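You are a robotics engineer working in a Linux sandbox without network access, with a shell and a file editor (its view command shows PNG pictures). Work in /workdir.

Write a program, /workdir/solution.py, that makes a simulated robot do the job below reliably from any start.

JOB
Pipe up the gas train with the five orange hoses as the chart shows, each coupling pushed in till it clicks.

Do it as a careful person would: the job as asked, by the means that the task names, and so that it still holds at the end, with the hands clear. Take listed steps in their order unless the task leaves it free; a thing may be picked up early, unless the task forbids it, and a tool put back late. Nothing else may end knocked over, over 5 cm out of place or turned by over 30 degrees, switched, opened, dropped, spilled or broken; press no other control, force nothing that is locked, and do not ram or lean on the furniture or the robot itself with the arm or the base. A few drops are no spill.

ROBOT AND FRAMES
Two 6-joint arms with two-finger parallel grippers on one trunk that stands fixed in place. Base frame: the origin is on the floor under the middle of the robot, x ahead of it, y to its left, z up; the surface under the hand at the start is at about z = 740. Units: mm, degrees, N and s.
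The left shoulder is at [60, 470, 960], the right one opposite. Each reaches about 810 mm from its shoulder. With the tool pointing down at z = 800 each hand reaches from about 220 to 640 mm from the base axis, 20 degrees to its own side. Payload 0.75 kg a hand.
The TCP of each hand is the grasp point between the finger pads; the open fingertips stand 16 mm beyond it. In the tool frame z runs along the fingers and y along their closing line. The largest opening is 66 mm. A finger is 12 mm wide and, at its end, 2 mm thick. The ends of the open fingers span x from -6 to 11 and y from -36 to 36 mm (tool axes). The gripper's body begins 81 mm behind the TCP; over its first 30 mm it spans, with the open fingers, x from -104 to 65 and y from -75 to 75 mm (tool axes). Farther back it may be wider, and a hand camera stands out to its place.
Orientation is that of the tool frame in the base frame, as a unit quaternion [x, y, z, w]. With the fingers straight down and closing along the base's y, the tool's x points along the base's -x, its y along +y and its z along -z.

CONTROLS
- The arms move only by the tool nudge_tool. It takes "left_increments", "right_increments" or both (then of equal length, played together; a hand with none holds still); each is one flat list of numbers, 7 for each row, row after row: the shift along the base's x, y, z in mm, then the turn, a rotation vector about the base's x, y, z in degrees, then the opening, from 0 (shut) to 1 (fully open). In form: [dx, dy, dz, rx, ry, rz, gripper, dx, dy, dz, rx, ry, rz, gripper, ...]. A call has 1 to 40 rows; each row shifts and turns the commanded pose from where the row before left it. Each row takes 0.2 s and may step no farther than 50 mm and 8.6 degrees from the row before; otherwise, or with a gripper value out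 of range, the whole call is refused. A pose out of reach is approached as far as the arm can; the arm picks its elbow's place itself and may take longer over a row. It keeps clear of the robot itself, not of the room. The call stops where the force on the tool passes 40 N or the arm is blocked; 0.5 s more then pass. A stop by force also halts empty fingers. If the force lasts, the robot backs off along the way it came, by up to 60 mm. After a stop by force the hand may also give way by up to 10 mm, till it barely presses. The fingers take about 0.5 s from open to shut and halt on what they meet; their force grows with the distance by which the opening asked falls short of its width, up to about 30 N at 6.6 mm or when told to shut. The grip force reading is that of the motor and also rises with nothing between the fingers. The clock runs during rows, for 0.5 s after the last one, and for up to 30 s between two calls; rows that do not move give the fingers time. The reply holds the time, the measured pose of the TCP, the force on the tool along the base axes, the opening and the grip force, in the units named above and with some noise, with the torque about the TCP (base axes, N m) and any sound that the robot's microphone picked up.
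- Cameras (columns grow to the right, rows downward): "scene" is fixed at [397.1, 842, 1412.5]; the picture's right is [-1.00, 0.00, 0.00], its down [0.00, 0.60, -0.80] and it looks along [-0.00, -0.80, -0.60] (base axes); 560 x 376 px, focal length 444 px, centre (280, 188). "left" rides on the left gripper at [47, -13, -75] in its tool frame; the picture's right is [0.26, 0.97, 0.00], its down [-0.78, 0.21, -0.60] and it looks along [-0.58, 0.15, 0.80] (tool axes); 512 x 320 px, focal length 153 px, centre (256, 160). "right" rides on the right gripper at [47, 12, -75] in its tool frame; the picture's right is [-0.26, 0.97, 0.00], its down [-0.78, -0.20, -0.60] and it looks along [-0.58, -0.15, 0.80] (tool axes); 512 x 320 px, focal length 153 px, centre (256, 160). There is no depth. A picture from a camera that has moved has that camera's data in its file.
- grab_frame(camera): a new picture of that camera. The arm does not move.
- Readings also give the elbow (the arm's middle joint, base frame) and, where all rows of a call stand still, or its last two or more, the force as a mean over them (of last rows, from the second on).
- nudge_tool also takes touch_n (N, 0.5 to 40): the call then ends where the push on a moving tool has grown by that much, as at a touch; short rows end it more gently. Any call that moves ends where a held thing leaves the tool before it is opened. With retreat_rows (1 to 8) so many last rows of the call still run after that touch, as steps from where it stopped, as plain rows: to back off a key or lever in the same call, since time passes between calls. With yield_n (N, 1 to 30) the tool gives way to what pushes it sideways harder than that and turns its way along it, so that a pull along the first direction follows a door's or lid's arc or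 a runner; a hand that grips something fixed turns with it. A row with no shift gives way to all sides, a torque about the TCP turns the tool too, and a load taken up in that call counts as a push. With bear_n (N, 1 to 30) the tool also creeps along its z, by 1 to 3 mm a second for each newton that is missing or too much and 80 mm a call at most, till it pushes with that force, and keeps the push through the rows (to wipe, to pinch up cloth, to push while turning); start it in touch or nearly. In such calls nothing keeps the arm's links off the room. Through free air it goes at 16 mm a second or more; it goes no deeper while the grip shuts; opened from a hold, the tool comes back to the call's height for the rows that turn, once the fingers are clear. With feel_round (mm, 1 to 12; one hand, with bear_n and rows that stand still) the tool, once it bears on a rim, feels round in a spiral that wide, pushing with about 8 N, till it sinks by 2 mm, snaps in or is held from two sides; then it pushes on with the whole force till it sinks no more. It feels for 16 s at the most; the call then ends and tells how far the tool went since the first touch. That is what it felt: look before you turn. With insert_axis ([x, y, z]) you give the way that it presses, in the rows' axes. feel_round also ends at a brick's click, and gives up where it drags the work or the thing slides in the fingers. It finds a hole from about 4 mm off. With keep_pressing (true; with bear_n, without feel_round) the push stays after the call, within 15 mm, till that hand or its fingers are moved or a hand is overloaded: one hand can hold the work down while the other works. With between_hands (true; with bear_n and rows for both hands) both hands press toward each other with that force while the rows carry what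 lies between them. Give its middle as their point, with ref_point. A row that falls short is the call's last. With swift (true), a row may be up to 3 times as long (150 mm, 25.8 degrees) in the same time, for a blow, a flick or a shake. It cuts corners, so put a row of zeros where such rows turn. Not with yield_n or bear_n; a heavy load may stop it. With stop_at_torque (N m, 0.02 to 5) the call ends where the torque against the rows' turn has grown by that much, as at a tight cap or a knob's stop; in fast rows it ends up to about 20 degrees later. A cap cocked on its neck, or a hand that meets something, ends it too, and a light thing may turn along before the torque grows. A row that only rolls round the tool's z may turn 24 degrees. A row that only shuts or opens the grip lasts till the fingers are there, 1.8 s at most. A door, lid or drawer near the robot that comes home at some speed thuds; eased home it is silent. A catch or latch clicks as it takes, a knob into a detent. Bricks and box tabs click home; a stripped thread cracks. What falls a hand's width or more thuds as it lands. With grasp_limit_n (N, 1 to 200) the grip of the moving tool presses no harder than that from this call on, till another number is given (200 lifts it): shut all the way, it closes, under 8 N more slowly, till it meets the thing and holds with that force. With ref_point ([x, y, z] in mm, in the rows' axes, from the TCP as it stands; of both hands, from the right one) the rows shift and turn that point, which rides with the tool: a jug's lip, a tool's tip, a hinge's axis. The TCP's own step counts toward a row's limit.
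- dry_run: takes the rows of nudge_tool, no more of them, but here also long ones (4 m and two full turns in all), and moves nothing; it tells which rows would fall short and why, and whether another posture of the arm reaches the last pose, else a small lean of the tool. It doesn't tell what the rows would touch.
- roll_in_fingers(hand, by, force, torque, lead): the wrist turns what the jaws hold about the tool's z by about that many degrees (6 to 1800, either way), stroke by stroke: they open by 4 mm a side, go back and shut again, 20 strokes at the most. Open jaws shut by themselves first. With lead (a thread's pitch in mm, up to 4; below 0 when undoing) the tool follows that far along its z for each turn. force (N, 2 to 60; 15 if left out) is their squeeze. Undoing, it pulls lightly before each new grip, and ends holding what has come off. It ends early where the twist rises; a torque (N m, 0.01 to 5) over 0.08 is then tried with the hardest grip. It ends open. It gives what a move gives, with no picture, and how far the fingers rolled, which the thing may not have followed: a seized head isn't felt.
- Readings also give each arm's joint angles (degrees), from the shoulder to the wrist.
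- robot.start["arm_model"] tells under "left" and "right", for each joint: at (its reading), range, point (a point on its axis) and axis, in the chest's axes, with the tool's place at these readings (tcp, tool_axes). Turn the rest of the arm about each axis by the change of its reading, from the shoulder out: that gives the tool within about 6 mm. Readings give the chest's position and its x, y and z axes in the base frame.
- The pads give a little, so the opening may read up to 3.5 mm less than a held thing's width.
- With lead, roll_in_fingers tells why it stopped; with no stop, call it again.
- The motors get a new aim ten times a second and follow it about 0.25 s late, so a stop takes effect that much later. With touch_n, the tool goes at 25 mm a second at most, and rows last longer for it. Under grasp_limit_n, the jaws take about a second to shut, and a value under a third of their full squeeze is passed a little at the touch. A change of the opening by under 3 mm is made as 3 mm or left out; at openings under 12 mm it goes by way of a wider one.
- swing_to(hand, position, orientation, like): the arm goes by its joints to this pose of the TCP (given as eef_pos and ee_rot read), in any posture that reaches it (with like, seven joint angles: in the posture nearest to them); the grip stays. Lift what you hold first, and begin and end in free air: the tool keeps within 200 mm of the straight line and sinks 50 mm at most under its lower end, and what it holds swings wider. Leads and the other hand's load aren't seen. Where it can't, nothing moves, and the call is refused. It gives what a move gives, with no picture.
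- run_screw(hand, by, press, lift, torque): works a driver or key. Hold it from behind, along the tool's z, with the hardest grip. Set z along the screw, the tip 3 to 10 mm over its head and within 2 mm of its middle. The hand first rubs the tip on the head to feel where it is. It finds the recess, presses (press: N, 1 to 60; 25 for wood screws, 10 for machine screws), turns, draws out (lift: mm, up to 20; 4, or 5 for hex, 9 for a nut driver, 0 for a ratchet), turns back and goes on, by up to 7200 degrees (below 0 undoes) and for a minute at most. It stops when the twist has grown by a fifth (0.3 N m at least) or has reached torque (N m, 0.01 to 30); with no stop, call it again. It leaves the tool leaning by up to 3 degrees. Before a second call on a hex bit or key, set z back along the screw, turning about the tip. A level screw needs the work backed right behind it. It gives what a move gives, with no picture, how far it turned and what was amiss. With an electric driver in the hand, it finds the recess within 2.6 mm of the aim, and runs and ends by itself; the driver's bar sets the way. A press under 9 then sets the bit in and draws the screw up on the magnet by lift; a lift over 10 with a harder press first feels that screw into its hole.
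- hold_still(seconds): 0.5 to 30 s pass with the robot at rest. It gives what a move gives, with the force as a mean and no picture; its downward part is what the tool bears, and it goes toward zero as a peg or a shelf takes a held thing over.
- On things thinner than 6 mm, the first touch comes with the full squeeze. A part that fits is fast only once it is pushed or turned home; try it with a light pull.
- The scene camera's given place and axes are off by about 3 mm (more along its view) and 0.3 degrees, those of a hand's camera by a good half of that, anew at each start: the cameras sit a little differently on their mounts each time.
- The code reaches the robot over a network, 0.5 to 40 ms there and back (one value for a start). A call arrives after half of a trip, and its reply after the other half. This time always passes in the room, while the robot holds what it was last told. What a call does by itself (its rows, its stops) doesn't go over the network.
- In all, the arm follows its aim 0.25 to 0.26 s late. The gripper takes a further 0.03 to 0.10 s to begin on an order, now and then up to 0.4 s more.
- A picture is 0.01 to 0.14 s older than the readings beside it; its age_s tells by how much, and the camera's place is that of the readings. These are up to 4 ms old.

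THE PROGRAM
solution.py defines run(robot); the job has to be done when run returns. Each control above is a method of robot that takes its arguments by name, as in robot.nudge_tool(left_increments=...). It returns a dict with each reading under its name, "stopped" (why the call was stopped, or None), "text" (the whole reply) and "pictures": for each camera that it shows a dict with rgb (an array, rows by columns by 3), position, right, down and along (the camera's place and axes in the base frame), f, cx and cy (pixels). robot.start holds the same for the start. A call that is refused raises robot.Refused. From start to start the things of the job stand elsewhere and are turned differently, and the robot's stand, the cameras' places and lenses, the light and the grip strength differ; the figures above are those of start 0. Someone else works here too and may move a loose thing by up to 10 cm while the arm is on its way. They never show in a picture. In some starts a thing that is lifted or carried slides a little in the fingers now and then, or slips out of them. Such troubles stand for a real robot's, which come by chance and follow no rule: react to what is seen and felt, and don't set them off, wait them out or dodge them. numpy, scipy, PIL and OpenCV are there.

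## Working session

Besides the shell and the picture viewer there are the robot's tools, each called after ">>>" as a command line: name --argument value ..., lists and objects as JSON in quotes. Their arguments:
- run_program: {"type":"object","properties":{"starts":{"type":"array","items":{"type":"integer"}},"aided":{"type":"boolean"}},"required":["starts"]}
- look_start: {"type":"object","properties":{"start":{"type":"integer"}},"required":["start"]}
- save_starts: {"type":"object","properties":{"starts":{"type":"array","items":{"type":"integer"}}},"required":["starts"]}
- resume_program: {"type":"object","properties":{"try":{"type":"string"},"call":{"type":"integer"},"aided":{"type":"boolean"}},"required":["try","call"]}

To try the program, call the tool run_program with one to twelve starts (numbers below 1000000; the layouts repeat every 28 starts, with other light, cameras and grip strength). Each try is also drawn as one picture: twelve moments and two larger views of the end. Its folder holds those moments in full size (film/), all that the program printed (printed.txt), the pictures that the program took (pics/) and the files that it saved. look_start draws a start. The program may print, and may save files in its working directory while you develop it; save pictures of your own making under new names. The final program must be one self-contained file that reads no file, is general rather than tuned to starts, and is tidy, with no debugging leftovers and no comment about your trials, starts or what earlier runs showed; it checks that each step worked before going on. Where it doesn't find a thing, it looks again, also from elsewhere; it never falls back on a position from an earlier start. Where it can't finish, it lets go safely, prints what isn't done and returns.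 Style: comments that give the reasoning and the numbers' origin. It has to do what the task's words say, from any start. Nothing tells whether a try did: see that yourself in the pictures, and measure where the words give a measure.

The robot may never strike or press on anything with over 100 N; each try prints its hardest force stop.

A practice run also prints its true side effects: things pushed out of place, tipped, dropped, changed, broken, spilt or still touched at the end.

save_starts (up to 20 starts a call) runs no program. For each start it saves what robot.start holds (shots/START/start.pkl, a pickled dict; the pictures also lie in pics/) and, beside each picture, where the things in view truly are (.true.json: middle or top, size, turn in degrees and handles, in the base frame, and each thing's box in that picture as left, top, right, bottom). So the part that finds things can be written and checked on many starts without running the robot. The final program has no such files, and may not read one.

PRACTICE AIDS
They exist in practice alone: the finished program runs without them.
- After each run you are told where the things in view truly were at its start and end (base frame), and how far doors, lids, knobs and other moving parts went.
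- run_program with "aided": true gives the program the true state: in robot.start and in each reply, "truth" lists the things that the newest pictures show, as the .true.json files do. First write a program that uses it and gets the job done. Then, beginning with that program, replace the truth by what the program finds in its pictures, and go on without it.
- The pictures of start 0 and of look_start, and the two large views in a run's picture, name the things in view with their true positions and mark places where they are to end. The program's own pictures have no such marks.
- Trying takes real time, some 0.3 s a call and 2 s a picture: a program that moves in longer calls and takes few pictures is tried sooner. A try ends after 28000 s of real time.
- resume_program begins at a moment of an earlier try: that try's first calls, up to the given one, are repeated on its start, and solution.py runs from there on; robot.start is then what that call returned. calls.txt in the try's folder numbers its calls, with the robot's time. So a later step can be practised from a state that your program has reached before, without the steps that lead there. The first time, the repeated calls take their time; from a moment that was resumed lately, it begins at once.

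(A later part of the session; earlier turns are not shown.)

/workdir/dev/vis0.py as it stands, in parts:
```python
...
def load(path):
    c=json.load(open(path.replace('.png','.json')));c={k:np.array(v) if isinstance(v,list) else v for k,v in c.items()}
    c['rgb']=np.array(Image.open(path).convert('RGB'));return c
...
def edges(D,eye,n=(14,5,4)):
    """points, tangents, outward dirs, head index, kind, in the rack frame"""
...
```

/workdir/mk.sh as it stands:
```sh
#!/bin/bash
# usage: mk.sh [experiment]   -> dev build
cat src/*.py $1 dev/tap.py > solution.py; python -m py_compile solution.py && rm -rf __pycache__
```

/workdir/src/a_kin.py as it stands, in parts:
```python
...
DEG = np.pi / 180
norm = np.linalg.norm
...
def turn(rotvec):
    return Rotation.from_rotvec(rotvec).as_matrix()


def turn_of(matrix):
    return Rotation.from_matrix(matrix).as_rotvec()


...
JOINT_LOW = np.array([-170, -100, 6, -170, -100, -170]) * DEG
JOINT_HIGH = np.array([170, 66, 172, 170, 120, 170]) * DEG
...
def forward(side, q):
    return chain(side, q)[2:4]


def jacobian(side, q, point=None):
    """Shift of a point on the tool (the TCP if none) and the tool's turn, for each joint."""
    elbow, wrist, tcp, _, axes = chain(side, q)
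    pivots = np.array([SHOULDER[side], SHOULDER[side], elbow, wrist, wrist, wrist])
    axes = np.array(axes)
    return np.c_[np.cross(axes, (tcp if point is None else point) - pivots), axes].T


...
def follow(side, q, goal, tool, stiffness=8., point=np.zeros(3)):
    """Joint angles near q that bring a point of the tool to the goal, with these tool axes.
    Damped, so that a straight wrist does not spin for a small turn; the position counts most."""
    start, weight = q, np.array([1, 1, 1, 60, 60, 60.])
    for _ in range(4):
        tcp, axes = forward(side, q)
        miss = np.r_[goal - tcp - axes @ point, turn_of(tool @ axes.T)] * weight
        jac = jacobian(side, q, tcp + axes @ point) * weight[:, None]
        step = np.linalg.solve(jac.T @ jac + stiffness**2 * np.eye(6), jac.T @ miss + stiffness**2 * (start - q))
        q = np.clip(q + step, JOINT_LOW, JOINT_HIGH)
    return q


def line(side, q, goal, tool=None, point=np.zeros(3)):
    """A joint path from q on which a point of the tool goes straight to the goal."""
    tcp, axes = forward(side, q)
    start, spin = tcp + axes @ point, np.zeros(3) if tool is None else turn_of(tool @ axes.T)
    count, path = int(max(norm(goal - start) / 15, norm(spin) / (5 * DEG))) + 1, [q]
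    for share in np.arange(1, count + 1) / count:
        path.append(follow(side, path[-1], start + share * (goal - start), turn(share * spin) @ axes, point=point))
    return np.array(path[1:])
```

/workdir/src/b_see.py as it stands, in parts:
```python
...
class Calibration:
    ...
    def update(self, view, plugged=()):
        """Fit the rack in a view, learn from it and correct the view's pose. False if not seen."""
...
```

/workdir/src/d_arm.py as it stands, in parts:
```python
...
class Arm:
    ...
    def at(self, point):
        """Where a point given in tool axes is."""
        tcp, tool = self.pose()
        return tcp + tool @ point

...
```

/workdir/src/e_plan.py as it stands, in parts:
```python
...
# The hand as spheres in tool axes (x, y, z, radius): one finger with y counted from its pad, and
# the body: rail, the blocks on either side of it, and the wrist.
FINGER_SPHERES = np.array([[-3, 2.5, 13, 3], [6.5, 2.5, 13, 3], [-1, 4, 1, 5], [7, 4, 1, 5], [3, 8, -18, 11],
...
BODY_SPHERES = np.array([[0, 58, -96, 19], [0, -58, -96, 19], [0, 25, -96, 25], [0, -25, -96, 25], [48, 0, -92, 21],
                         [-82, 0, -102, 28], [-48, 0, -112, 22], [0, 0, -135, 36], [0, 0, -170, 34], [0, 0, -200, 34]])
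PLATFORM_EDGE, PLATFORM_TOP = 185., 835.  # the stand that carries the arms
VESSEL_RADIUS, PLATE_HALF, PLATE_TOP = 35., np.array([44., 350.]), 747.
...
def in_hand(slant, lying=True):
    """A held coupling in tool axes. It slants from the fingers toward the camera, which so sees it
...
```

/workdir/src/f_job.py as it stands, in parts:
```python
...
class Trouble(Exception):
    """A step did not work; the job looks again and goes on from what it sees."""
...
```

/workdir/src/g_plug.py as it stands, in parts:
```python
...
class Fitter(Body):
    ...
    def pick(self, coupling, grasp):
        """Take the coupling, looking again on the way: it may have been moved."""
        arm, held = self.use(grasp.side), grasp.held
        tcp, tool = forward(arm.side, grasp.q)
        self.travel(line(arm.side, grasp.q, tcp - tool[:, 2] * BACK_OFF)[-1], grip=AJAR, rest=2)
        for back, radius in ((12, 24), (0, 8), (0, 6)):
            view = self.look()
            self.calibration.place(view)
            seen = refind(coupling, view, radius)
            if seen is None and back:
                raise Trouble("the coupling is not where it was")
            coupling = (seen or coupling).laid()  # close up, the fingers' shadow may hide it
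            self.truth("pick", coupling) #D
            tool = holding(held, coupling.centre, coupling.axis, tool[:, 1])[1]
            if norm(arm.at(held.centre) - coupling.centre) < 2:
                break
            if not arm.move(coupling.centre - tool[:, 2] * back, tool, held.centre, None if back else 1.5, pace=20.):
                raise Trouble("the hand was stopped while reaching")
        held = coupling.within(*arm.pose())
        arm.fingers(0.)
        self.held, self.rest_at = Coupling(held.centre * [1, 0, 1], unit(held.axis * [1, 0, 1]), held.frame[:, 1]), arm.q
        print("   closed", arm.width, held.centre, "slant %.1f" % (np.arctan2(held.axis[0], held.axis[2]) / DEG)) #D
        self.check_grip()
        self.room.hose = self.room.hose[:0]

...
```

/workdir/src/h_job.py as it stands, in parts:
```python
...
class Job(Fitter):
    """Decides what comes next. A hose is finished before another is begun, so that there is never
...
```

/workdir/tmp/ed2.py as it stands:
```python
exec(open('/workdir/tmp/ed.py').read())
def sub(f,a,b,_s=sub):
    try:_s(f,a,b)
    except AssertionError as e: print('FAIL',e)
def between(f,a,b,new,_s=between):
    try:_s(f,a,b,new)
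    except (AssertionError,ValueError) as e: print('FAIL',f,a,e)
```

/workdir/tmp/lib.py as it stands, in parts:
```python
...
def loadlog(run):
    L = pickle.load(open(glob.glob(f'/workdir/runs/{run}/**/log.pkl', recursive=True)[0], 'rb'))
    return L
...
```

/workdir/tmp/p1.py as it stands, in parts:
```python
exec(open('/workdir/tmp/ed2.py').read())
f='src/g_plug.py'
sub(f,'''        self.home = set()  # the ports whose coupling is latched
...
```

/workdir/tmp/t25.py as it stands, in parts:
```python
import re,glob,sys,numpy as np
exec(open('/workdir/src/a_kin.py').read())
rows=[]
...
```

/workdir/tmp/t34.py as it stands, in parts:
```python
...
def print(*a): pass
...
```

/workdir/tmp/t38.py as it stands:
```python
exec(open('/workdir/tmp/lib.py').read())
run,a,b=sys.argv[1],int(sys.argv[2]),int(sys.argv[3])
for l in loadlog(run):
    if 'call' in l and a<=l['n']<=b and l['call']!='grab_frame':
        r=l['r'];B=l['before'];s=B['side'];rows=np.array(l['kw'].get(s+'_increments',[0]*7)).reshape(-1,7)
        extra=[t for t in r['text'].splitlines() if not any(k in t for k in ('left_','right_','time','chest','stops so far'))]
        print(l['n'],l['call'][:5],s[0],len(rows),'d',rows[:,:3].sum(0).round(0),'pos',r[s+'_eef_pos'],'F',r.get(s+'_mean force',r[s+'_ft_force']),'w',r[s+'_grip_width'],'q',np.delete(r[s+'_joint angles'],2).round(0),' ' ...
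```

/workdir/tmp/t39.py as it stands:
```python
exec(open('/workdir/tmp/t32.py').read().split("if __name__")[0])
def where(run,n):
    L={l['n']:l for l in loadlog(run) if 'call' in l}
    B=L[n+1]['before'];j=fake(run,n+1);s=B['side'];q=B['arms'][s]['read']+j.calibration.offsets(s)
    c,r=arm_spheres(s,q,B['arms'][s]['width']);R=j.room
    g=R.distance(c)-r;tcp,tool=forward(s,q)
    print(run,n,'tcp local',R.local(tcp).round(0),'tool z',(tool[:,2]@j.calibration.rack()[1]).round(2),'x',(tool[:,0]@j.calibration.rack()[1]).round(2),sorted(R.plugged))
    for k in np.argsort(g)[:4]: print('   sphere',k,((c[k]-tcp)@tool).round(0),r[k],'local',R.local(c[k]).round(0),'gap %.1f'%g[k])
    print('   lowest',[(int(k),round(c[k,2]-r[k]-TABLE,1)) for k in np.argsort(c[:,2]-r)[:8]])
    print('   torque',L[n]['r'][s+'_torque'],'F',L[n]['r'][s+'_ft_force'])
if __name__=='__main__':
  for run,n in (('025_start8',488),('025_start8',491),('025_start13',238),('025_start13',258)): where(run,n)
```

```bash
cd /workdir && cat > tmp/lib2.py <<'EOF'
exec(open('/workdir/tmp/lib.py').read())
def fake(run,n):
    B={l['n']:l['before'] for l in loadlog(run) if 'call' in l}[n]
    st=pickle.load(open('/workdir/shots/0/start.pkl','rb'))
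    j=Job(type('R',(),dict(start=st))());j.calibration.__dict__.update(B['cal']);j.room.__dict__.update(B['room']);return j
EOF
sed -i '1s#.*#exec(open("/workdir/tmp/lib2.py").read())#' tmp/t40.py; python tmp/t40.py
```

```text
025_start8 492 F tool [ 20.3 -18.2 -16.7] pitch -7.2
     [-68. 121. -42.] local [ 33. 244. 793.] d 18.6
     [-58. 113. -50.] local [ 23. 249. 802.] d 7.3
     [-49. 104. -57.] local [ 13. 254. 812.] d -2.9
     [-39.  96. -65.] local [  3. 260. 821.] d -9.4
     [-30.  87. -73.] local [ -7. 265. 831.] d -8.8
     [-20.  79. -81.] local [-17. 271. 841.] d 1.3
     [-11.  70. -89.] local [-27. 276. 850.] d 11.4
     [ -1.  62. -97.] local [-38. 282. 860.] d 21.9
[]
025_start8 488 F tool [ 12.6 -12.9 -12.5] pitch -1.0
     [-80. 140. -15.] local [ 57. 244. 767.] d 23.8
     [-63. 122. -32.] local [ 36. 253. 786.] d 15.1
     [-54. 114. -40.] local [ 26. 257. 796.] d 4.7
     [-46. 105. -49.] local [ 15. 262. 806.] d -4.9
     [-37.  96. -57.] local [  5. 266. 816.] d -11.3
     [-28.  87. -66.] local [ -6. 270. 826.] d -10.2
     [-20.  78. -74.] local [-16. 275. 835.] d 0.3
     [-11.  69. -83.] local [-27. 279. 845.] d 10.8
     [ -2.  61. -92.] local [-37. 283. 855.] d 21.3
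[]
025_start13 238 F tool [ -3.   22.5 -25.6] pitch 1.4
     [ -11. -169.   13.] local [ 64.   2. 750.] d 20.5
     [ -12. -159.    2.] local [ 55.  10. 759.] d 16.5
     [ -14. -150.  -10.] local [ 46.  18. 768.] d 21.3
     [ -15. -140.  -21.] local [ 37.  26. 777.] d 13.8
     [ -16. -130.  -32.] local [ 28.  34. 786.] d 1.9
     [ -17. -120.  -43.] local [ 19.  42. 795.] d -10.1
     [ -19. -110.  -55.] local [ 10.  50. 804.] d -20.6
     [ -20. -100.  -66.] local [  1.  58. 813.] d -14.7
     [-21. -90. -77.] local [ -8.  65. 822.] d -8.3
     [-23. -81. -88.] local [-17.  73. 832.] d 0.7
     [-24. -71. -99.] local [-26.  81. 841.] d 9.6
     [ -25.  -61. -111.] local [-35.  89. 850.] d 18.6
[]
025_start13 259 F tool [  7.  -10.4 -20.7] pitch -0.7
     [-67. 126.  55.] local [ 71. 291. 709.] d 19.3
     [-63. 119.  42.] local [ 64. 295. 722.] d 20.3
     [-59. 113.  29.] local [ 58. 298. 735.] d 13.9
     [-54. 106.  16.] local [ 52. 301. 748.] d 7.7
     [-50. 100.   3.] local [ 45. 305. 762.] d 13.3
     [-46.  93. -10.] local [ 39. 308. 775.] d 8.9
     [-41.  87. -22.] local [ 32. 311. 788.] d 5.3
     [-37.  81. -35.] local [ 26. 315. 801.] d 2.7
     [-32.  74. -48.] local [ 20. 318. 814.] d 1.3
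     [-28.  68. -61.] local [ 13. 321. 827.] d -2.8
     [-24.  61. -74.] local [  7. 325. 840.] d 0.2
     [-19.  55. -87.] local [  0. 328. 854.] d 3.5
     [-15.  49. -99.] local [ -6. 331. 867.] d 12.8
[[-24.  39. -90.]
 [-26.  39. -81.]
 [-26.  39. -90.]
 [-28.  39. -81.]
 [-28.  40. -91.]
 [-30.  39. -82.]]
025_start13 258 F tool [  4.8  -5.5 -15. ] pitch -4.9
     [-80. 132.  59.] local [ 75. 278. 702.] d 14.7
     [-76. 127.  46.] local [ 70. 281. 716.] d 19.7
     [-72. 122.  32.] local [ 65. 284. 730.] d 21.4
     [-67. 117.  19.] local [ 60. 287. 744.] d 16.5
     [-63. 112.   5.] local [ 56. 290. 758.] d 15.8
     [-59. 107.  -8.] local [ 51. 294. 772.] d 15.9
     [-54. 102. -21.] local [ 46. 297. 785.] d 11.5
     [-50.  97. -35.] local [ 41. 300. 799.] d 7.5
     [-46.  92. -48.] local [ 36. 303. 813.] d 3.9
     [-41.  87. -62.] local [ 31. 306. 827.] d 2.1
     [-37.  82. -75.] local [ 26. 309. 841.] d 9.9
     [-32.  78. -89.] local [ 21. 312. 855.] d 4.9
     [ -28.   73. -102.] local [ 16. 315. 868.] d 12.5
[[-24.  39. -90.]
 [-25.  39. -81.]
 [-26.  40. -90.]
 [-27.  39. -81.]
 [-28.  40. -91.]
 [-29.  40. -82.]]
```

```bash
cd /workdir && cat > tmp/t41.py <<'EOF'
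exec(open("/workdir/tmp/lib2.py").read())
import re
rows=[]
for f in sorted(glob.glob('/workdir/runs/02[345]_start*/out.txt')):
    L=open(f).read().splitlines()
    for i,l in enumerate(L):
        m=re.match(r'\[(\d+)\]\s+closed (\S+) \[(.*)\] slant (\S+)',l)
        if m:
            c=np.array(m[3].split(),float);sl=float(m[4])
            nxt=next((x for x in L[i+1:] if re.search('Looking|SEATED|MOVE',x)),'')
            mv=[x for x in L[:i] if 'MOVE' in x][-1]
            e=min((norm(c-in_hand(s*DEG,ly).centre),s,ly) for s in (60,72,48,82) for ly in (True,False) if abs(s-sl)<8.5) if 39.6<sl<90.4 else (99,0,0)
            rows.append((e[0],f.split('/')[-2],m[1],float(m[2]),c,sl,nxt[:70]))
rows.sort(key=lambda r:-r[0])
print(len(rows))
for r in rows[:25]: print('%.1f'%r[0],*r[1:])
print('fails');
for r in rows[25:]:
    if 'Looking' in r[-1]: print('%.1f'%r[0],*r[1:])
EOF
python tmp/t41.py; python tmp/t38.py 025_start8 320 333
```

```text
356
27.1 025_start8 332 0.0 [ 5.9  7.4 39.7] 74.7 [332] Looking again: the nut is not between the fingers
10.4 024_start19 561 13.9 [10.5 -6.3 19.8] 60.0 [608] SEATED TRAP IN True -0.5 0
9.8 025_start8 493 9.2 [ 4.9 -1.6 24.8] 60.2 [493] Looking again: the nut is not between the fingers
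6.1 023_start13 419 14.3 [ 1.8  5.8 16.1] 59.9 [460] SEATED NITROGEN OUT True -0.2 0
6.0 023_start11 508 17.3 [ 6.  -1.3 20.5] 60.2 [586] SEATED DRYER IN True -0.4 1
5.2 025_start17 470 12.6 [ 4.1 -1.5 20.2] 59.9 [514] SEATED WASHER IN True -0.1 0
5.0 023_start0 517 12.8 [ 5.5  0.1 19.8] 60.3 [561] SEATED NITROGEN OUT True -0.2 0
3.9 025_start4 491 14.7 [ 6.6 -2.7 15.4] 72.0 [530] SEATED DRYER OUT True 0.1 0
3.8 023_start11 395 12.7 [ 4.1  2.1 18.3] 59.3 [417] SEATED BUBBLER IN True 0.1 0
3.7 024_start25 374 14.4 [ 5.5 -2.9 11.5] 72.0 [398] SEATED TRAP IN True -0.0 0
3.3 024_start24 39 14.1 [ 4.6 -0.1 16.9] 72.1 [89] SEATED WASHER IN True -0.1 0
3.2 024_start19 301 10.5 [ 4.1 -0.9 10.6] 72.0 [335] SEATED TRAP OUT True 0.2 0
2.9 023_start7 457 14.2 [ 6.1  1.4 15.6] 72.3 [484] SEATED NITROGEN OUT True 0.1 0
2.8 024_start21 83 12.7 [10.6  1.3  8. ] 60.4 [106] SEATED TRAP OUT True 0.3 0
2.7 025_start17 366 14.5 [ 3.5 -1.6 17.4] 60.2 [408] SEATED DRYER OUT True -0.5 0
2.7 025_start8 519 14.2 [ 5.4  2.3 14.6] 71.6 [544] SEATED WASHER OUT True -0.4 0
2.4 025_start27 530 12.7 [ 1.8  1.5 15.4] 59.9 [594] SEATED TRAP IN True -0.1 0
2.0 023_start13 285 14.3 [ 7.4 -1.3  8.4] 60.1 [305] SEATED DRYER OUT True 0.0 0
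1.9 024_start17 452 14.5 [ 4.9 -0.1 16.6] 60.1 [476] SEATED NITROGEN OUT True -0.3 0
1.9 024_start19 108 12.6 [7.3 0.7 5.7] 59.2 [163] SEATED FLASK IN True -0.6 1
1.9 025_start13 110 12.9 [9.1 1.6 7.7] 60.9 [132] SEATED TRAP OUT True -0.0 0
1.9 023_start3 162 13.5 [ 8.6 -1.2  8.6] 59.5 [196] SEATED DRYER IN True -0.8 0
1.9 023_start9 236 14.4 [ 4.4  1.7 15.4] 59.9 [258] SEATED WASHER OUT True -0.2 0
1.8 025_start22 231 14.4 [ 4.4  0.9 15.2] 72.1 [256] SEATED TRAP IN True 0.0 0
1.8 023_start12 227 12.9 [ 9.8 -0.3  6.4] 61.4 [248] SEATED TRAP IN True 0.1 0
fails
1.6 023_start2 498 11.8 [7.1 0.4 6.1] 61.5 [502] Looking again: the nut is not between the fingers
1.4 023_start13 341 0.0 [ 3.3 -0.2 16.5] 60.2 [341] Looking again: the nut is not between the fingers
1.3 023_start13 360 14.3 [ 2.6 -0.5 15.8] 60.3 [390] Looking again: the stem could not be lined up
1.3 024_start17 174 14.5 [ 4.8 -0.5 12.5] 72.2 [206] Looking again: the stem could not be lined up
1.0 023_start13 321 0.0 [ 4.2  0.5 15.8] 59.7 [321] Looking again: the nut is not between the fingers
0.9 024_start22 149 14.4 [ 3.6 -0.1 13.9] 71.8 [175] Looking again: the stem could not be lined up
0.9 024_start17 35 14.5 [ 4.6 -0.3 14.5] 71.9 [63] Looking again: the stem could not be lined up
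0.8 023_start2 271 11.3 [ 8.9 -0.4  6.9] 59.4 [271] Looking again: the nut is not between the fingers
0.7 025_start10 107 10.1 [ 8.5 -0.   7.8] 60.2 [111] Looking again: the nut is not between the fingers
0.4 023_start3 88 14.0 [ 7.9 -0.2  7.1] 60.6 [138] Looking again: the coupling has come out of its socket
320 nudge l 4 d [ 38.  36. -11.] pos [360.2, 210.2, 1035.2] F [3.4, -3.7, 1.3] w 65.8 q [ 47.   2.  94. -13.  76.  52.] left joints allow a turn about the tool's z of: [220.0, -120.0]
322 nudge l 9 d [-63. 191.  24.] pos [299.8, 402.9, 1066.0] F [3.0, -1.2, 1.5] w 65.8 q [ 10. -31. 119.   7.  77. -17.] left joints allow a turn about the tool's z of: [150.0, -190.0]
323 nudge r 16 d [ 145.  310. -248.] pos [440.1, -97.9, 809.5] F [-5.89, -6.26, 0.59] w 28.8 q [ 46.  52.  56.  -5.  80. -41.] right joints allow a turn about the tool's z of: [210.0, -130.0]
325 nudge r 3 d [  8.  -7. -33.] pos [444.2, -102.9, 777.3] F [-6.0, -4.6, 1.3] w 28.8 q [ 45.  56.  55.  -5.  78. -38.] right joints allow a turn about the tool's z of: [210.0, -130.0]
327 nudge r 4 d [-1.  7. -3.] pos [446.3, -98.3, 774.3] F [-7.5, -9.6, 1.6] w 28.8 q [ 48.  66.  38. -11.  93. -35.] right joints allow a turn about the tool's z of: [210.0, -140.0]
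328 nudge r 2 d [ 5. -0.  7.] pos [448.5, -95.4, 780.8] F [1.3, 1.8, 0.7] w 28.8 q [ 48.  66.  34. -11.  95. -35.] right joints allow a turn about the tool's z of: [210.0, -140.0]
330 nudge r 3 d [ 5.  4. 21.] pos [450.0, -96.2, 787.2] F [0.9, -0.3, -3.2] w 28.8 q [ 48.  66.  34. -11.  96. -34.] right joints allow a turn about the tool's z of: [210.0, -140.0]
331 nudge r 2 d [ -4.   2. -16.] pos [452.1, -93.5, 787.5] F [-6.6, -6.9, 1.9] w 28.8 q [ 48.  66.  34. -11.  95. -34.] right joints allow a turn about the tool's z of: [210.0, -140.0]
332 nudge r 4 d [0. 0. 0.] pos [452.1, -93.5, 787.3] F [-3.44, -3.95, 1.44] w 0.0 q [ 48.  66.  34. -11.  95. -34.] right joints allow a turn about the tool's z of: [210.0, -140.0]
333 nudge r 4 d [0. 0. 0.] pos [452.2, -92.8, 786.8] F [1.56, 1.8, -0.14] w 28.9 q [ 48.  66.  34. -11.  95. -34.] right joints allow a turn about the tool's z of: [210.0, -140.0]
```

```bash
cd /workdir && cat > tmp/p2.py <<'EOF'
exec(open('/workdir/tmp/ed2.py').read())
sub('e_plan.py','''# the body: rail, the blocks on either side of it, and the wrist.''','''# the body: rail, the blocks on either side of it, the wrist, and the rail's two front edges.''')
sub('e_plan.py','''[0, 0, -170, 34], [0, 0, -200, 34]])''','''[0, 0, -170, 34], [0, 0, -200, 34]]
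                        + [[x, s * y, -88, 10] for x in (-17, 17) for s in (1, -1) for y in (32, 50, 68)])''')
sub('g_plug.py','''                raise Trouble("the hand was stopped while reaching")
''','''                raise Trouble("the hand was stopped while reaching")
            if not back and norm(arm.at(held.centre) - coupling.centre) > 5:  # pushing on would not help
                break
''')
EOF
python tmp/p2.py; python tmp/t39.py; cat tmp/t29.py; grep -n -E "^\[(32[0-9]|33[0-2])\]" runs/025_start8/out.txt | cut -c1-220
```

```text
025_start8 488 tcp local [-76. 336. 767.] tool z [ 0.22  0.48 -0.85] x [-0.    0.87  0.49] ['BUBBLER IN', 'DRYER OUT', 'FLASK IN', 'FLASK OUT', 'NITROGEN OUT', 'TRAP IN', 'TRAP OUT', 'WASHER IN']
   sphere 24 [-17.  68. -88.] 10.0 local [-29. 271. 846.] gap 3.3
   sphere 5 [  2.  32. -50.] 20.0 local [-56. 310. 817.] gap 5.1
   sphere 30 [ 17.  68. -88.] 10.0 local [-29. 301. 863.] gap 5.1
   sphere 12 [ -0.  58. -96.] 19.0 local [-41. 283. 860.] gap 6.1
   lowest [(6, np.float64(8.2)), (7, np.float64(12.9)), (0, np.float64(14.7)), (8, np.float64(17.1)), (1, np.float64(19.4)), (9, np.float64(21.0)), (2, np.float64(24.2)), (3, np.float64(28.1))]
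   torque [-1.29, -1.96, -0.66] F [-20.3, 8.9, 16.5]
025_start8 491 tcp local [-77. 335. 766.] tool z [ 0.22  0.47 -0.85] x [-0.    0.87  0.49] ['BUBBLER IN', 'DRYER OUT', 'FLASK IN', 'FLASK OUT', 'NITROGEN OUT', 'TRAP IN', 'TRAP OUT', 'WASHER IN']
   sphere 24 [-17.  68. -88.] 10.0 local [-30. 271. 846.] gap 3.5
   sphere 5 [  2.  32. -50.] 20.0 local [-56. 309. 816.] gap 5.0
   sphere 30 [ 17.  68. -88.] 10.0 local [-30. 301. 863.] gap 5.2
   sphere 12 [  0.  58. -96.] 19.0 local [-41. 283. 859.] gap 6.3
   lowest [(6, np.float64(7.4)), (7, np.float64(12.0)), (0, np.float64(14.0)), (8, np.float64(16.3)), (1, np.float64(18.6)), (9, np.float64(20.2)), (2, np.float64(23.5)), (3, np.float64(27.4))]
   torque [-1.82, -2.69, -0.87] F [-25.1, 11.1, 19.2]
025_start13 238 tcp local [-104.   19.  767.] tool z [-0.06 -0.5  -0.86] x [-0.1  -0.86  0.5 ] ['BUBBLER IN', 'FLASK OUT', 'TRAP OUT', 'WASHER IN']
   sphere 27 [-17. -68. -88.] 10.0 local [-30.  70. 834.] gap -0.7
   sphere 13 [  0. -58. -96.] 19.0 local [-41.  60. 850.] gap 5.8
   sphere 33 [ 17. -68. -88.] 10.0 local [-33.  41. 851.] gap 7.0
   sphere 26 [-17. -50. -88.] 10.0 local [-48.  72. 834.] gap 7.4
   lowest [(6, np.float64(11.3)), (0, np.float64(11.4)), (7, np.float64(16.1)), (1, np.float64(16.2)), (8, np.float64(20.6)), (2, np.float64(20.7)), (9, np.float64(24.7)), (3, np.float64(24.8))]
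   torque [-0.04, -3.12, 2.62] F [-22.9, 19.8, 23.5]
025_start13 258 tcp local [-49. 365. 769.] tool z [ 0.04  0.13 -0.99] x [0.12 0.98 0.14] ['BUBBLER IN', 'FLASK OUT', 'TRAP OUT', 'WASHER IN']
   sphere 24 [-17.  68. -88.] 10.0 local [ 13. 328. 856.] gap -6.1
   sphere 23 [-17.  50. -88.] 10.0 local [ -5. 331. 855.] gap -4.0
   sphere 22 [-17.  32. -88.] 10.0 local [-22. 333. 855.] gap 0.4
   sphere 14 [ -0.  25. -96.] 25.0 local [-28. 349. 865.] gap 3.7
   lowest [(6, np.float64(12.5)), (0, np.float64(13.4)), (7, np.float64(13.9)), (1, np.float64(14.7)), (8, np.float64(22.7)), (2, np.float64(23.6)), (9, np.float64(23.8)), (3, np.float64(24.7))]
   torque [-1.33, -1.82, -0.19] F [-10.5, 5.3, 19.6]
exec(open('/workdir/tmp/lib.py').read())
# survey regression: couplings found against truth
S=pickle.load(open('/workdir/tmp/sv.pkl','rb'));part=int(sys.argv[1]);tot=np.zeros(4);sc=[]
if len(sys.argv)>2: exec(open(sys.argv[2]).read())
for i,s in enumerate(S):
    if i%2!=part: continue
    vs=[unpack(d) for d in s['views']];o,A=vs[-1].rack
    def ob(p):
        x,y,z=np.moveaxis((p-o)@A,-1,0);return (p[...,0]>185)&(x<90)&(abs(y)<620)&(z<960)&~((abs(x)<55)&(z>821))
    C=[c for c in find_couplings(vs,ob) if c.score>.3]
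    T=[np.array(e['centre']) for h in s['hoses'] for e in h['ends']]
    miss=[t.astype(int).tolist() for t in T if not any(norm(c.centre-t)<14 for c in C)]
    false=[(c.centre.astype(int).tolist(),round(float(c.score),2)) for c in C if not any(norm(c.centre-t)<14 for t in T)]
    sc+=[c.score for c in C if any(norm(c.centre-t)<14 for t in T)]
    lost=sum(all(np.int32(e['centre']).tolist() in miss for e in h['ends']) for h in s['hoses'])
    tot+=len(T),len(miss),len(false),lost
    if lost or len(miss)>1: print(s['run'],s['k'],'miss',miss,'false',false)
print('true, missed, false, lost hoses',tot,'score pct',np.percentile(sc,[2,10,50]))
185:[321] found [(0.97, [([495.0, 259.0, 748.0], 0.87, 2.2), ([449.0, -101.0, 752.0], 0.79, 2.1)]), (0.82, [([374.0, 116.0, 747.0], 0.83, 1.9)]), (0.5, [([618.0, -42.0, 834.0], 0.37, 17.7)])]
186:[321] MOVE DRYER IN  right cost 6.5 [ 449.  -101.   751.7] [-0.  -1.  -0.2] 138 [ 45.4  54.8  58.8  -4.1  70.6 -41.5]
187:[324]    refind 0.76 [0.99, 0.92, 0.96] [ 2.9 -1.4 -1.4] [-0.1 -1.  -0.2] [-0.  -1.  -0.2]
188:[324]       true pick [439.0, -101.0, 747.0] seen-true [12.9 -1.3  3.3] tilt true 90 seen 78
189:[326]    refind 0.74 [0.87, 0.8, 0.86] [ 0.4  1.1 -3.4] [-0.1 -1.  -0.2] [-0.1 -1.  -0.2]
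190:[326]       true pick [439.0, -101.0, 747.0] seen-true [13.3 -0.3  0. ] tilt true 90 seen 90
191:[329]    refind 0.77 [0.97, 0.91] [ 0.4 -0.5 -0. ] [-0.1 -1.  -0. ] [-0.1 -1.  -0. ]
192:[329]       true pick [439.0, -101.0, 747.0] seen-true [13.6 -0.8  0. ] tilt true 90 seen 90
193:[332]    closed 0.0 [ 5.9  7.4 39.7] slant 74.7
194:[332] Looking again: the nut is not between the fingers
```

```bash
cd /workdir && cat > tmp/p3.py <<'EOF'
exec(open('/workdir/tmp/ed2.py').read())
sub('e_plan.py','[[x, s * y, -88, 10] for x in (-17, 17) for s in (1, -1) for y in (32, 50, 68)]','[[x, s * y, -87, 10] for x in (-18, 18) for s in (1, -1) for y in (33, 51, 69)]')
between('a_kin.py','''    Damped, so that a straight wrist''','''def line(side''','''    Damped, so that a straight wrist does not spin for a small turn. The position counts most, and
    the other joints make up for one that is at the end of its range."""
    start, weight, free = q, np.array([1, 1, 1, 60, 60, 60.]), np.ones(6)
    for _ in range(4):
        tcp, axes = forward(side, q)
        miss = np.r_[goal - tcp - axes @ point, turn_of(tool @ axes.T)] * weight
        jac = jacobian(side, q, tcp + axes @ point) * weight[:, None] * free
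        q = q + np.linalg.solve(jac.T @ jac + stiffness**2 * np.eye(6), jac.T @ miss + stiffness**2 * (start - q) * free)
        free, q = (JOINT_LOW < q) & (q < JOINT_HIGH), np.clip(q, JOINT_LOW, JOINT_HIGH)
    return q


''')
EOF
python tmp/p3.py; python - <<'EOF'
exec(open("/workdir/tmp/lib2.py").read())
import pickle
st=pickle.load(open('/workdir/shots/0/start.pkl','rb'))
print([(j.get('range')) for j in st['arm_model']['right']['joints']] if 'joints' in st['arm_model']['right'] else st['arm_model']['right'])
q=np.array([45,56,55,-5,78,-38.])*DEG;tcp,tool=forward('right',q)
for a in (12,-12):
    t2=turn(tool[:,1]*a*DEG)@tool
    P=line('right',q,tcp+tool[:,2]*12,t2);print(P[-1]/DEG,forward('right',P[-1])[0]-tcp-tool[:,2]*12,norm(turn_of(forward('right',P[-1])[1]@t2.T))/DEG)
EOF
```

```text
{'at': [62.15, 27.38, 0.0, 50.86, 0.1, 103.09, 61.77], 'range': [[-175.0, 175.0], [-104.0, 70.0], [0.0, 0.0], [2.0, 178.0], [-175.0, 175.0], [-105.0, 126.0], [-175.0, 175.0]], 'point': [[60.0, -470.0, -48.0], [60.0, -470.0, 0.0], [60.0, -470.0, 0.0], [149.2, -301.2, 239.0], [240.6, -128.1, 279.8], [286.4, -41.6, 300.1], [285.1, -43.6, 195.4]], 'axis': [[0.0, 0.0, 1.0], [-0.8842, 0.4672, 0.0], [0.0, 0.0, 0.0], [-0.8842, 0.4672, 0.0], [0.4574, 0.8656, 0.2038], [-0.8843, 0.4669, 0.0016], [-0.0123, -0.0198, -0.9997]], 'slides': [False, False, False, False, False, False, False], 'tcp': [284.0, -45.5, 100.4], 'tool_axes': [[-0.9999, -0.0061, 0.0116], [-0.0063, 0.9998, -0.0197], [-0.0115, -0.0198, -0.9997]]}
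[ 47.39  66.    39.23 -11.59  92.56 -36.05] [-0.21 -0.23  0.05] 1.0841779968171403
[ 42.06  49.85  69.25   2.98  61.03 -43.58] [0.04 0.05 0.01] 0.32564717213549776
```

```bash
cd /workdir && grep -n -E "astride|MOVE|found|Looking" runs/025_start10/out.txt | cut -c1-330; grep -H -A1 "astride" runs/025_*/out.txt | cut -c1-250
```

```text
3:[28] found [(0.94, [([361.0, 184.0, 749.0], 0.94, 1.7), ([398.0, -175.0, 754.0], 0.8, 7.3)]), (0.98, [([443.0, 207.0, 749.0], 0.9, 8.7), ([373.0, -147.0, 752.0], 0.66, 10.6)]), (0.96, [([396.0, 250.0, 751.0], 0.89, 3.8), ([407.0, -102.0, 757.0], 0.22, 16.1)]), (0.98, [([340.0, -311.0, 747.0], 0.88, 7.5), ([433.0, 39.0, 750.0],
4:[28] MOVE WASHER IN  left cost 3.3 [284.1 282.2 746.8] [ 0.2  1.  -0.1] -138 [-53.4  28.  120.8  23.   51.4  28.7]
48:[96] MOVE TRAP OUT  right cost 1.0 [370.9  79.  762.7] [-0.3 -0.2 -0.9] None [ 68.8  54.4  68.2 -50.2  36.5  76.3]
59:[111] Looking again: the nut is not between the fingers
63:[128] MOVE TRAP OUT  left cost 0.8 [357.4  68.6 762.8] [-0.3 -0.2 -0.9] None [ -67.4   45.2   86.  -133.7  -57.8   57.1]
92:[176] found [(0.94, [([362.0, 183.0, 749.0], 0.93, 4.4), ([399.0, -177.0, 753.0], 0.81, 14.6)]), (0.97, [([340.0, -312.0, 747.0], 0.91, 7.1), ([434.0, 37.0, 749.0], 0.5, 11.9)]), (0.97, [([398.0, 249.0, 749.0], 0.9, 7.0), ([410.0, -110.0, 751.0], 0.37, 14.2)]), (0.98, [([443.0, 206.0, 753.0], 0.89, 5.1), ([374.0, -149.0, 751.
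93:[176] MOVE DRYER OUT  left cost 7.7 [362.1 183.  748.6] [-0.   1.  -0.1] -138 [-53.9  53.6  71.6  20.   88.1  27. ]
143:[254] MOVE FLASK IN  right cost 0.4 [ 392.9 -238.9  762.9] [-0.3 -0.2 -0.9] None [ 52.1  29.4 127.9 -96.6  37.  128.9]
182:[312] found [(0.97, [([399.0, 248.0, 749.0], 0.91, 7.2)]), (0.98, [([443.0, 205.0, 752.0], 0.91, 3.9), ([423.0, -155.0, 753.0], 0.89, 3.9)]), (0.97, [([338.0, -313.0, 747.0], 0.91, 0.9), ([437.0, 36.0, 749.0], 0.68, 4.6)]), (0.4, [([560.0, 8.0, 821.0], 0.39, 19.2)]), (0.17, [([566.0, 99.0, 816.0], 0.3, 23.1)])]
183:[312] MOVE BUBBLER IN  right cost 3.9 [ 338.2 -313.5  746.8] [-0.2 -1.  -0.1] 138 [ 35.7  26.5 119.2 -12.3  44.8 -32.1]
213:[362] MOVE FLASK OUT  right cost 2.4 [422.4  20.  759.5] [-0.6  0.3 -0.7] None [ 62.8  49.6  85.2  95.4 -29.6 -35.3]
240:[411] found [(0.95, [([405.0, -389.0, 747.0], 0.77, 0.0), ([449.0, -33.0, 751.0], 0.7, 4.0)]), (0.63, [([436.0, -94.0, 756.0], 0.4, 7.4)])]
241:[411] astride [435.7 -94.  756.3] -230.30056895822963 1 [('NITROGEN OUT', 'TRAP IN'), ('WASHER OUT', 'DRYER IN')]
242:[411] MOVE DRYER IN  right cost 4.1 [ 404.7 -389.2  747.4] [-0.2 -1.  -0.1] 138 [ 21.5  29.6 113.2 -17.8  46.7 -45.1]
273:[467] MOVE WASHER OUT  left cost 0.5 [371.1 129.3 762.9] [-0.3  0.2 -0.9] None [ -59.5   32.1  116.3   86.    28.6 -115.1]
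303:[510] found [(0.54, [([437.0, -90.0, 756.0], 0.71, 7.1)])]
304:[510] MOVE NITROGEN OUT  left cost 13.3 [437.1 -90.1 755.6] [-0.2  0.8 -0.6] -138 [-59.8  62.5  49.7  19.9  37.8  -6.6]
336:[557] MOVE TRAP IN  left cost 0.6 [386.  133.8 762.8] [-0.3 -0.2 -0.9] None [ -61.3   36.6  108.2 -109.   -41.9   40.7]
runs/025_start10/out.txt:[411] astride [435.7 -94.  756.3] -230.30056895822963 1 [('NITROGEN OUT', 'TRAP IN'), ('WASHER OUT', 'DRYER IN')]
runs/025_start10/out.txt-[411] MOVE DRYER IN  right cost 4.1 [ 404.7 -389.2  747.4] [-0.2 -1.  -0.1] 138 [ 21.5  29.6 113.2 -17.8  46.7 -45.1]
--
runs/025_start26/out.txt:[28] astride [432.2 -27.5 758. ] 59.417007114436935 2 [('DRYER OUT', 'FLASK IN'), ('FLASK OUT', 'BUBBLER IN')]
runs/025_start26/out.txt-[28] MOVE FLASK OUT  right cost 5.4 [ 435.7 -229.3  751.8] [-0.1 -1.  -0.1] 138 [ 40.4  47.   78.2 -16.4  72.7 -36.2]
--
runs/025_start26/out.txt:[135] astride [431.1 -26.8 758.6] 67.72597827398677 1 [('DRYER OUT', 'FLASK IN')]
runs/025_start26/out.txt-[135] MOVE DRYER OUT  right cost 3.4 [ 379.  -223.2  753.5] [-0.3 -1.  -0. ] 138 [ 42.4  39.   92.6  -9.3  63.6 -24.4]
--
runs/025_start26/out.txt:[225] astride [424.6 -36.9 757.9] 71.27570643148971 0 []
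runs/025_start26/out.txt-[225] MOVE None  right cost 3.9 [424.6 -36.9 757.9] [-0.6 -0.3 -0.7] None [49.3 46.2 77.9  1.6 36.9 14.8]
--
runs/025_start54/out.txt:[28] astride [430.7 -26.7 758.4] 56.88963272087317 2 [('DRYER OUT', 'FLASK IN'), ('FLASK OUT', 'BUBBLER IN')]
runs/025_start54/out.txt-[28] MOVE FLASK OUT  right cost 4.4 [ 434.2 -227.2  754.2] [-0.1 -1.  -0.1] 138 [ 40.6  47.   77.7 -16.1  73.6 -35.3]
--
runs/025_start54/out.txt:[142] astride [430.2 -26.9 758.7] 63.3372372218123 1 [('DRYER OUT', 'FLASK IN')]
runs/025_start54/out.txt-[142] MOVE DRYER OUT  right cost 3.4 [ 379.2 -224.1  749.2] [-0.3 -0.9 -0.1] 138 [ 41.6  38.2  94.7  -8.   60.1 -24.1]
--
runs/025_start54/out.txt:[264] astride [421.6 -35.4 758.4] 70.21720497315216 0 []
runs/025_start54/out.txt-[264] MOVE None  right cost 3.8 [421.6 -35.4 758.4] [-0.6 -0.3 -0.7] None [ 45.6  45.8  80.   21.6  35.5 -10.6]
```

```bash
cd /workdir && ./mk.sh
```

```text
(no output)
```

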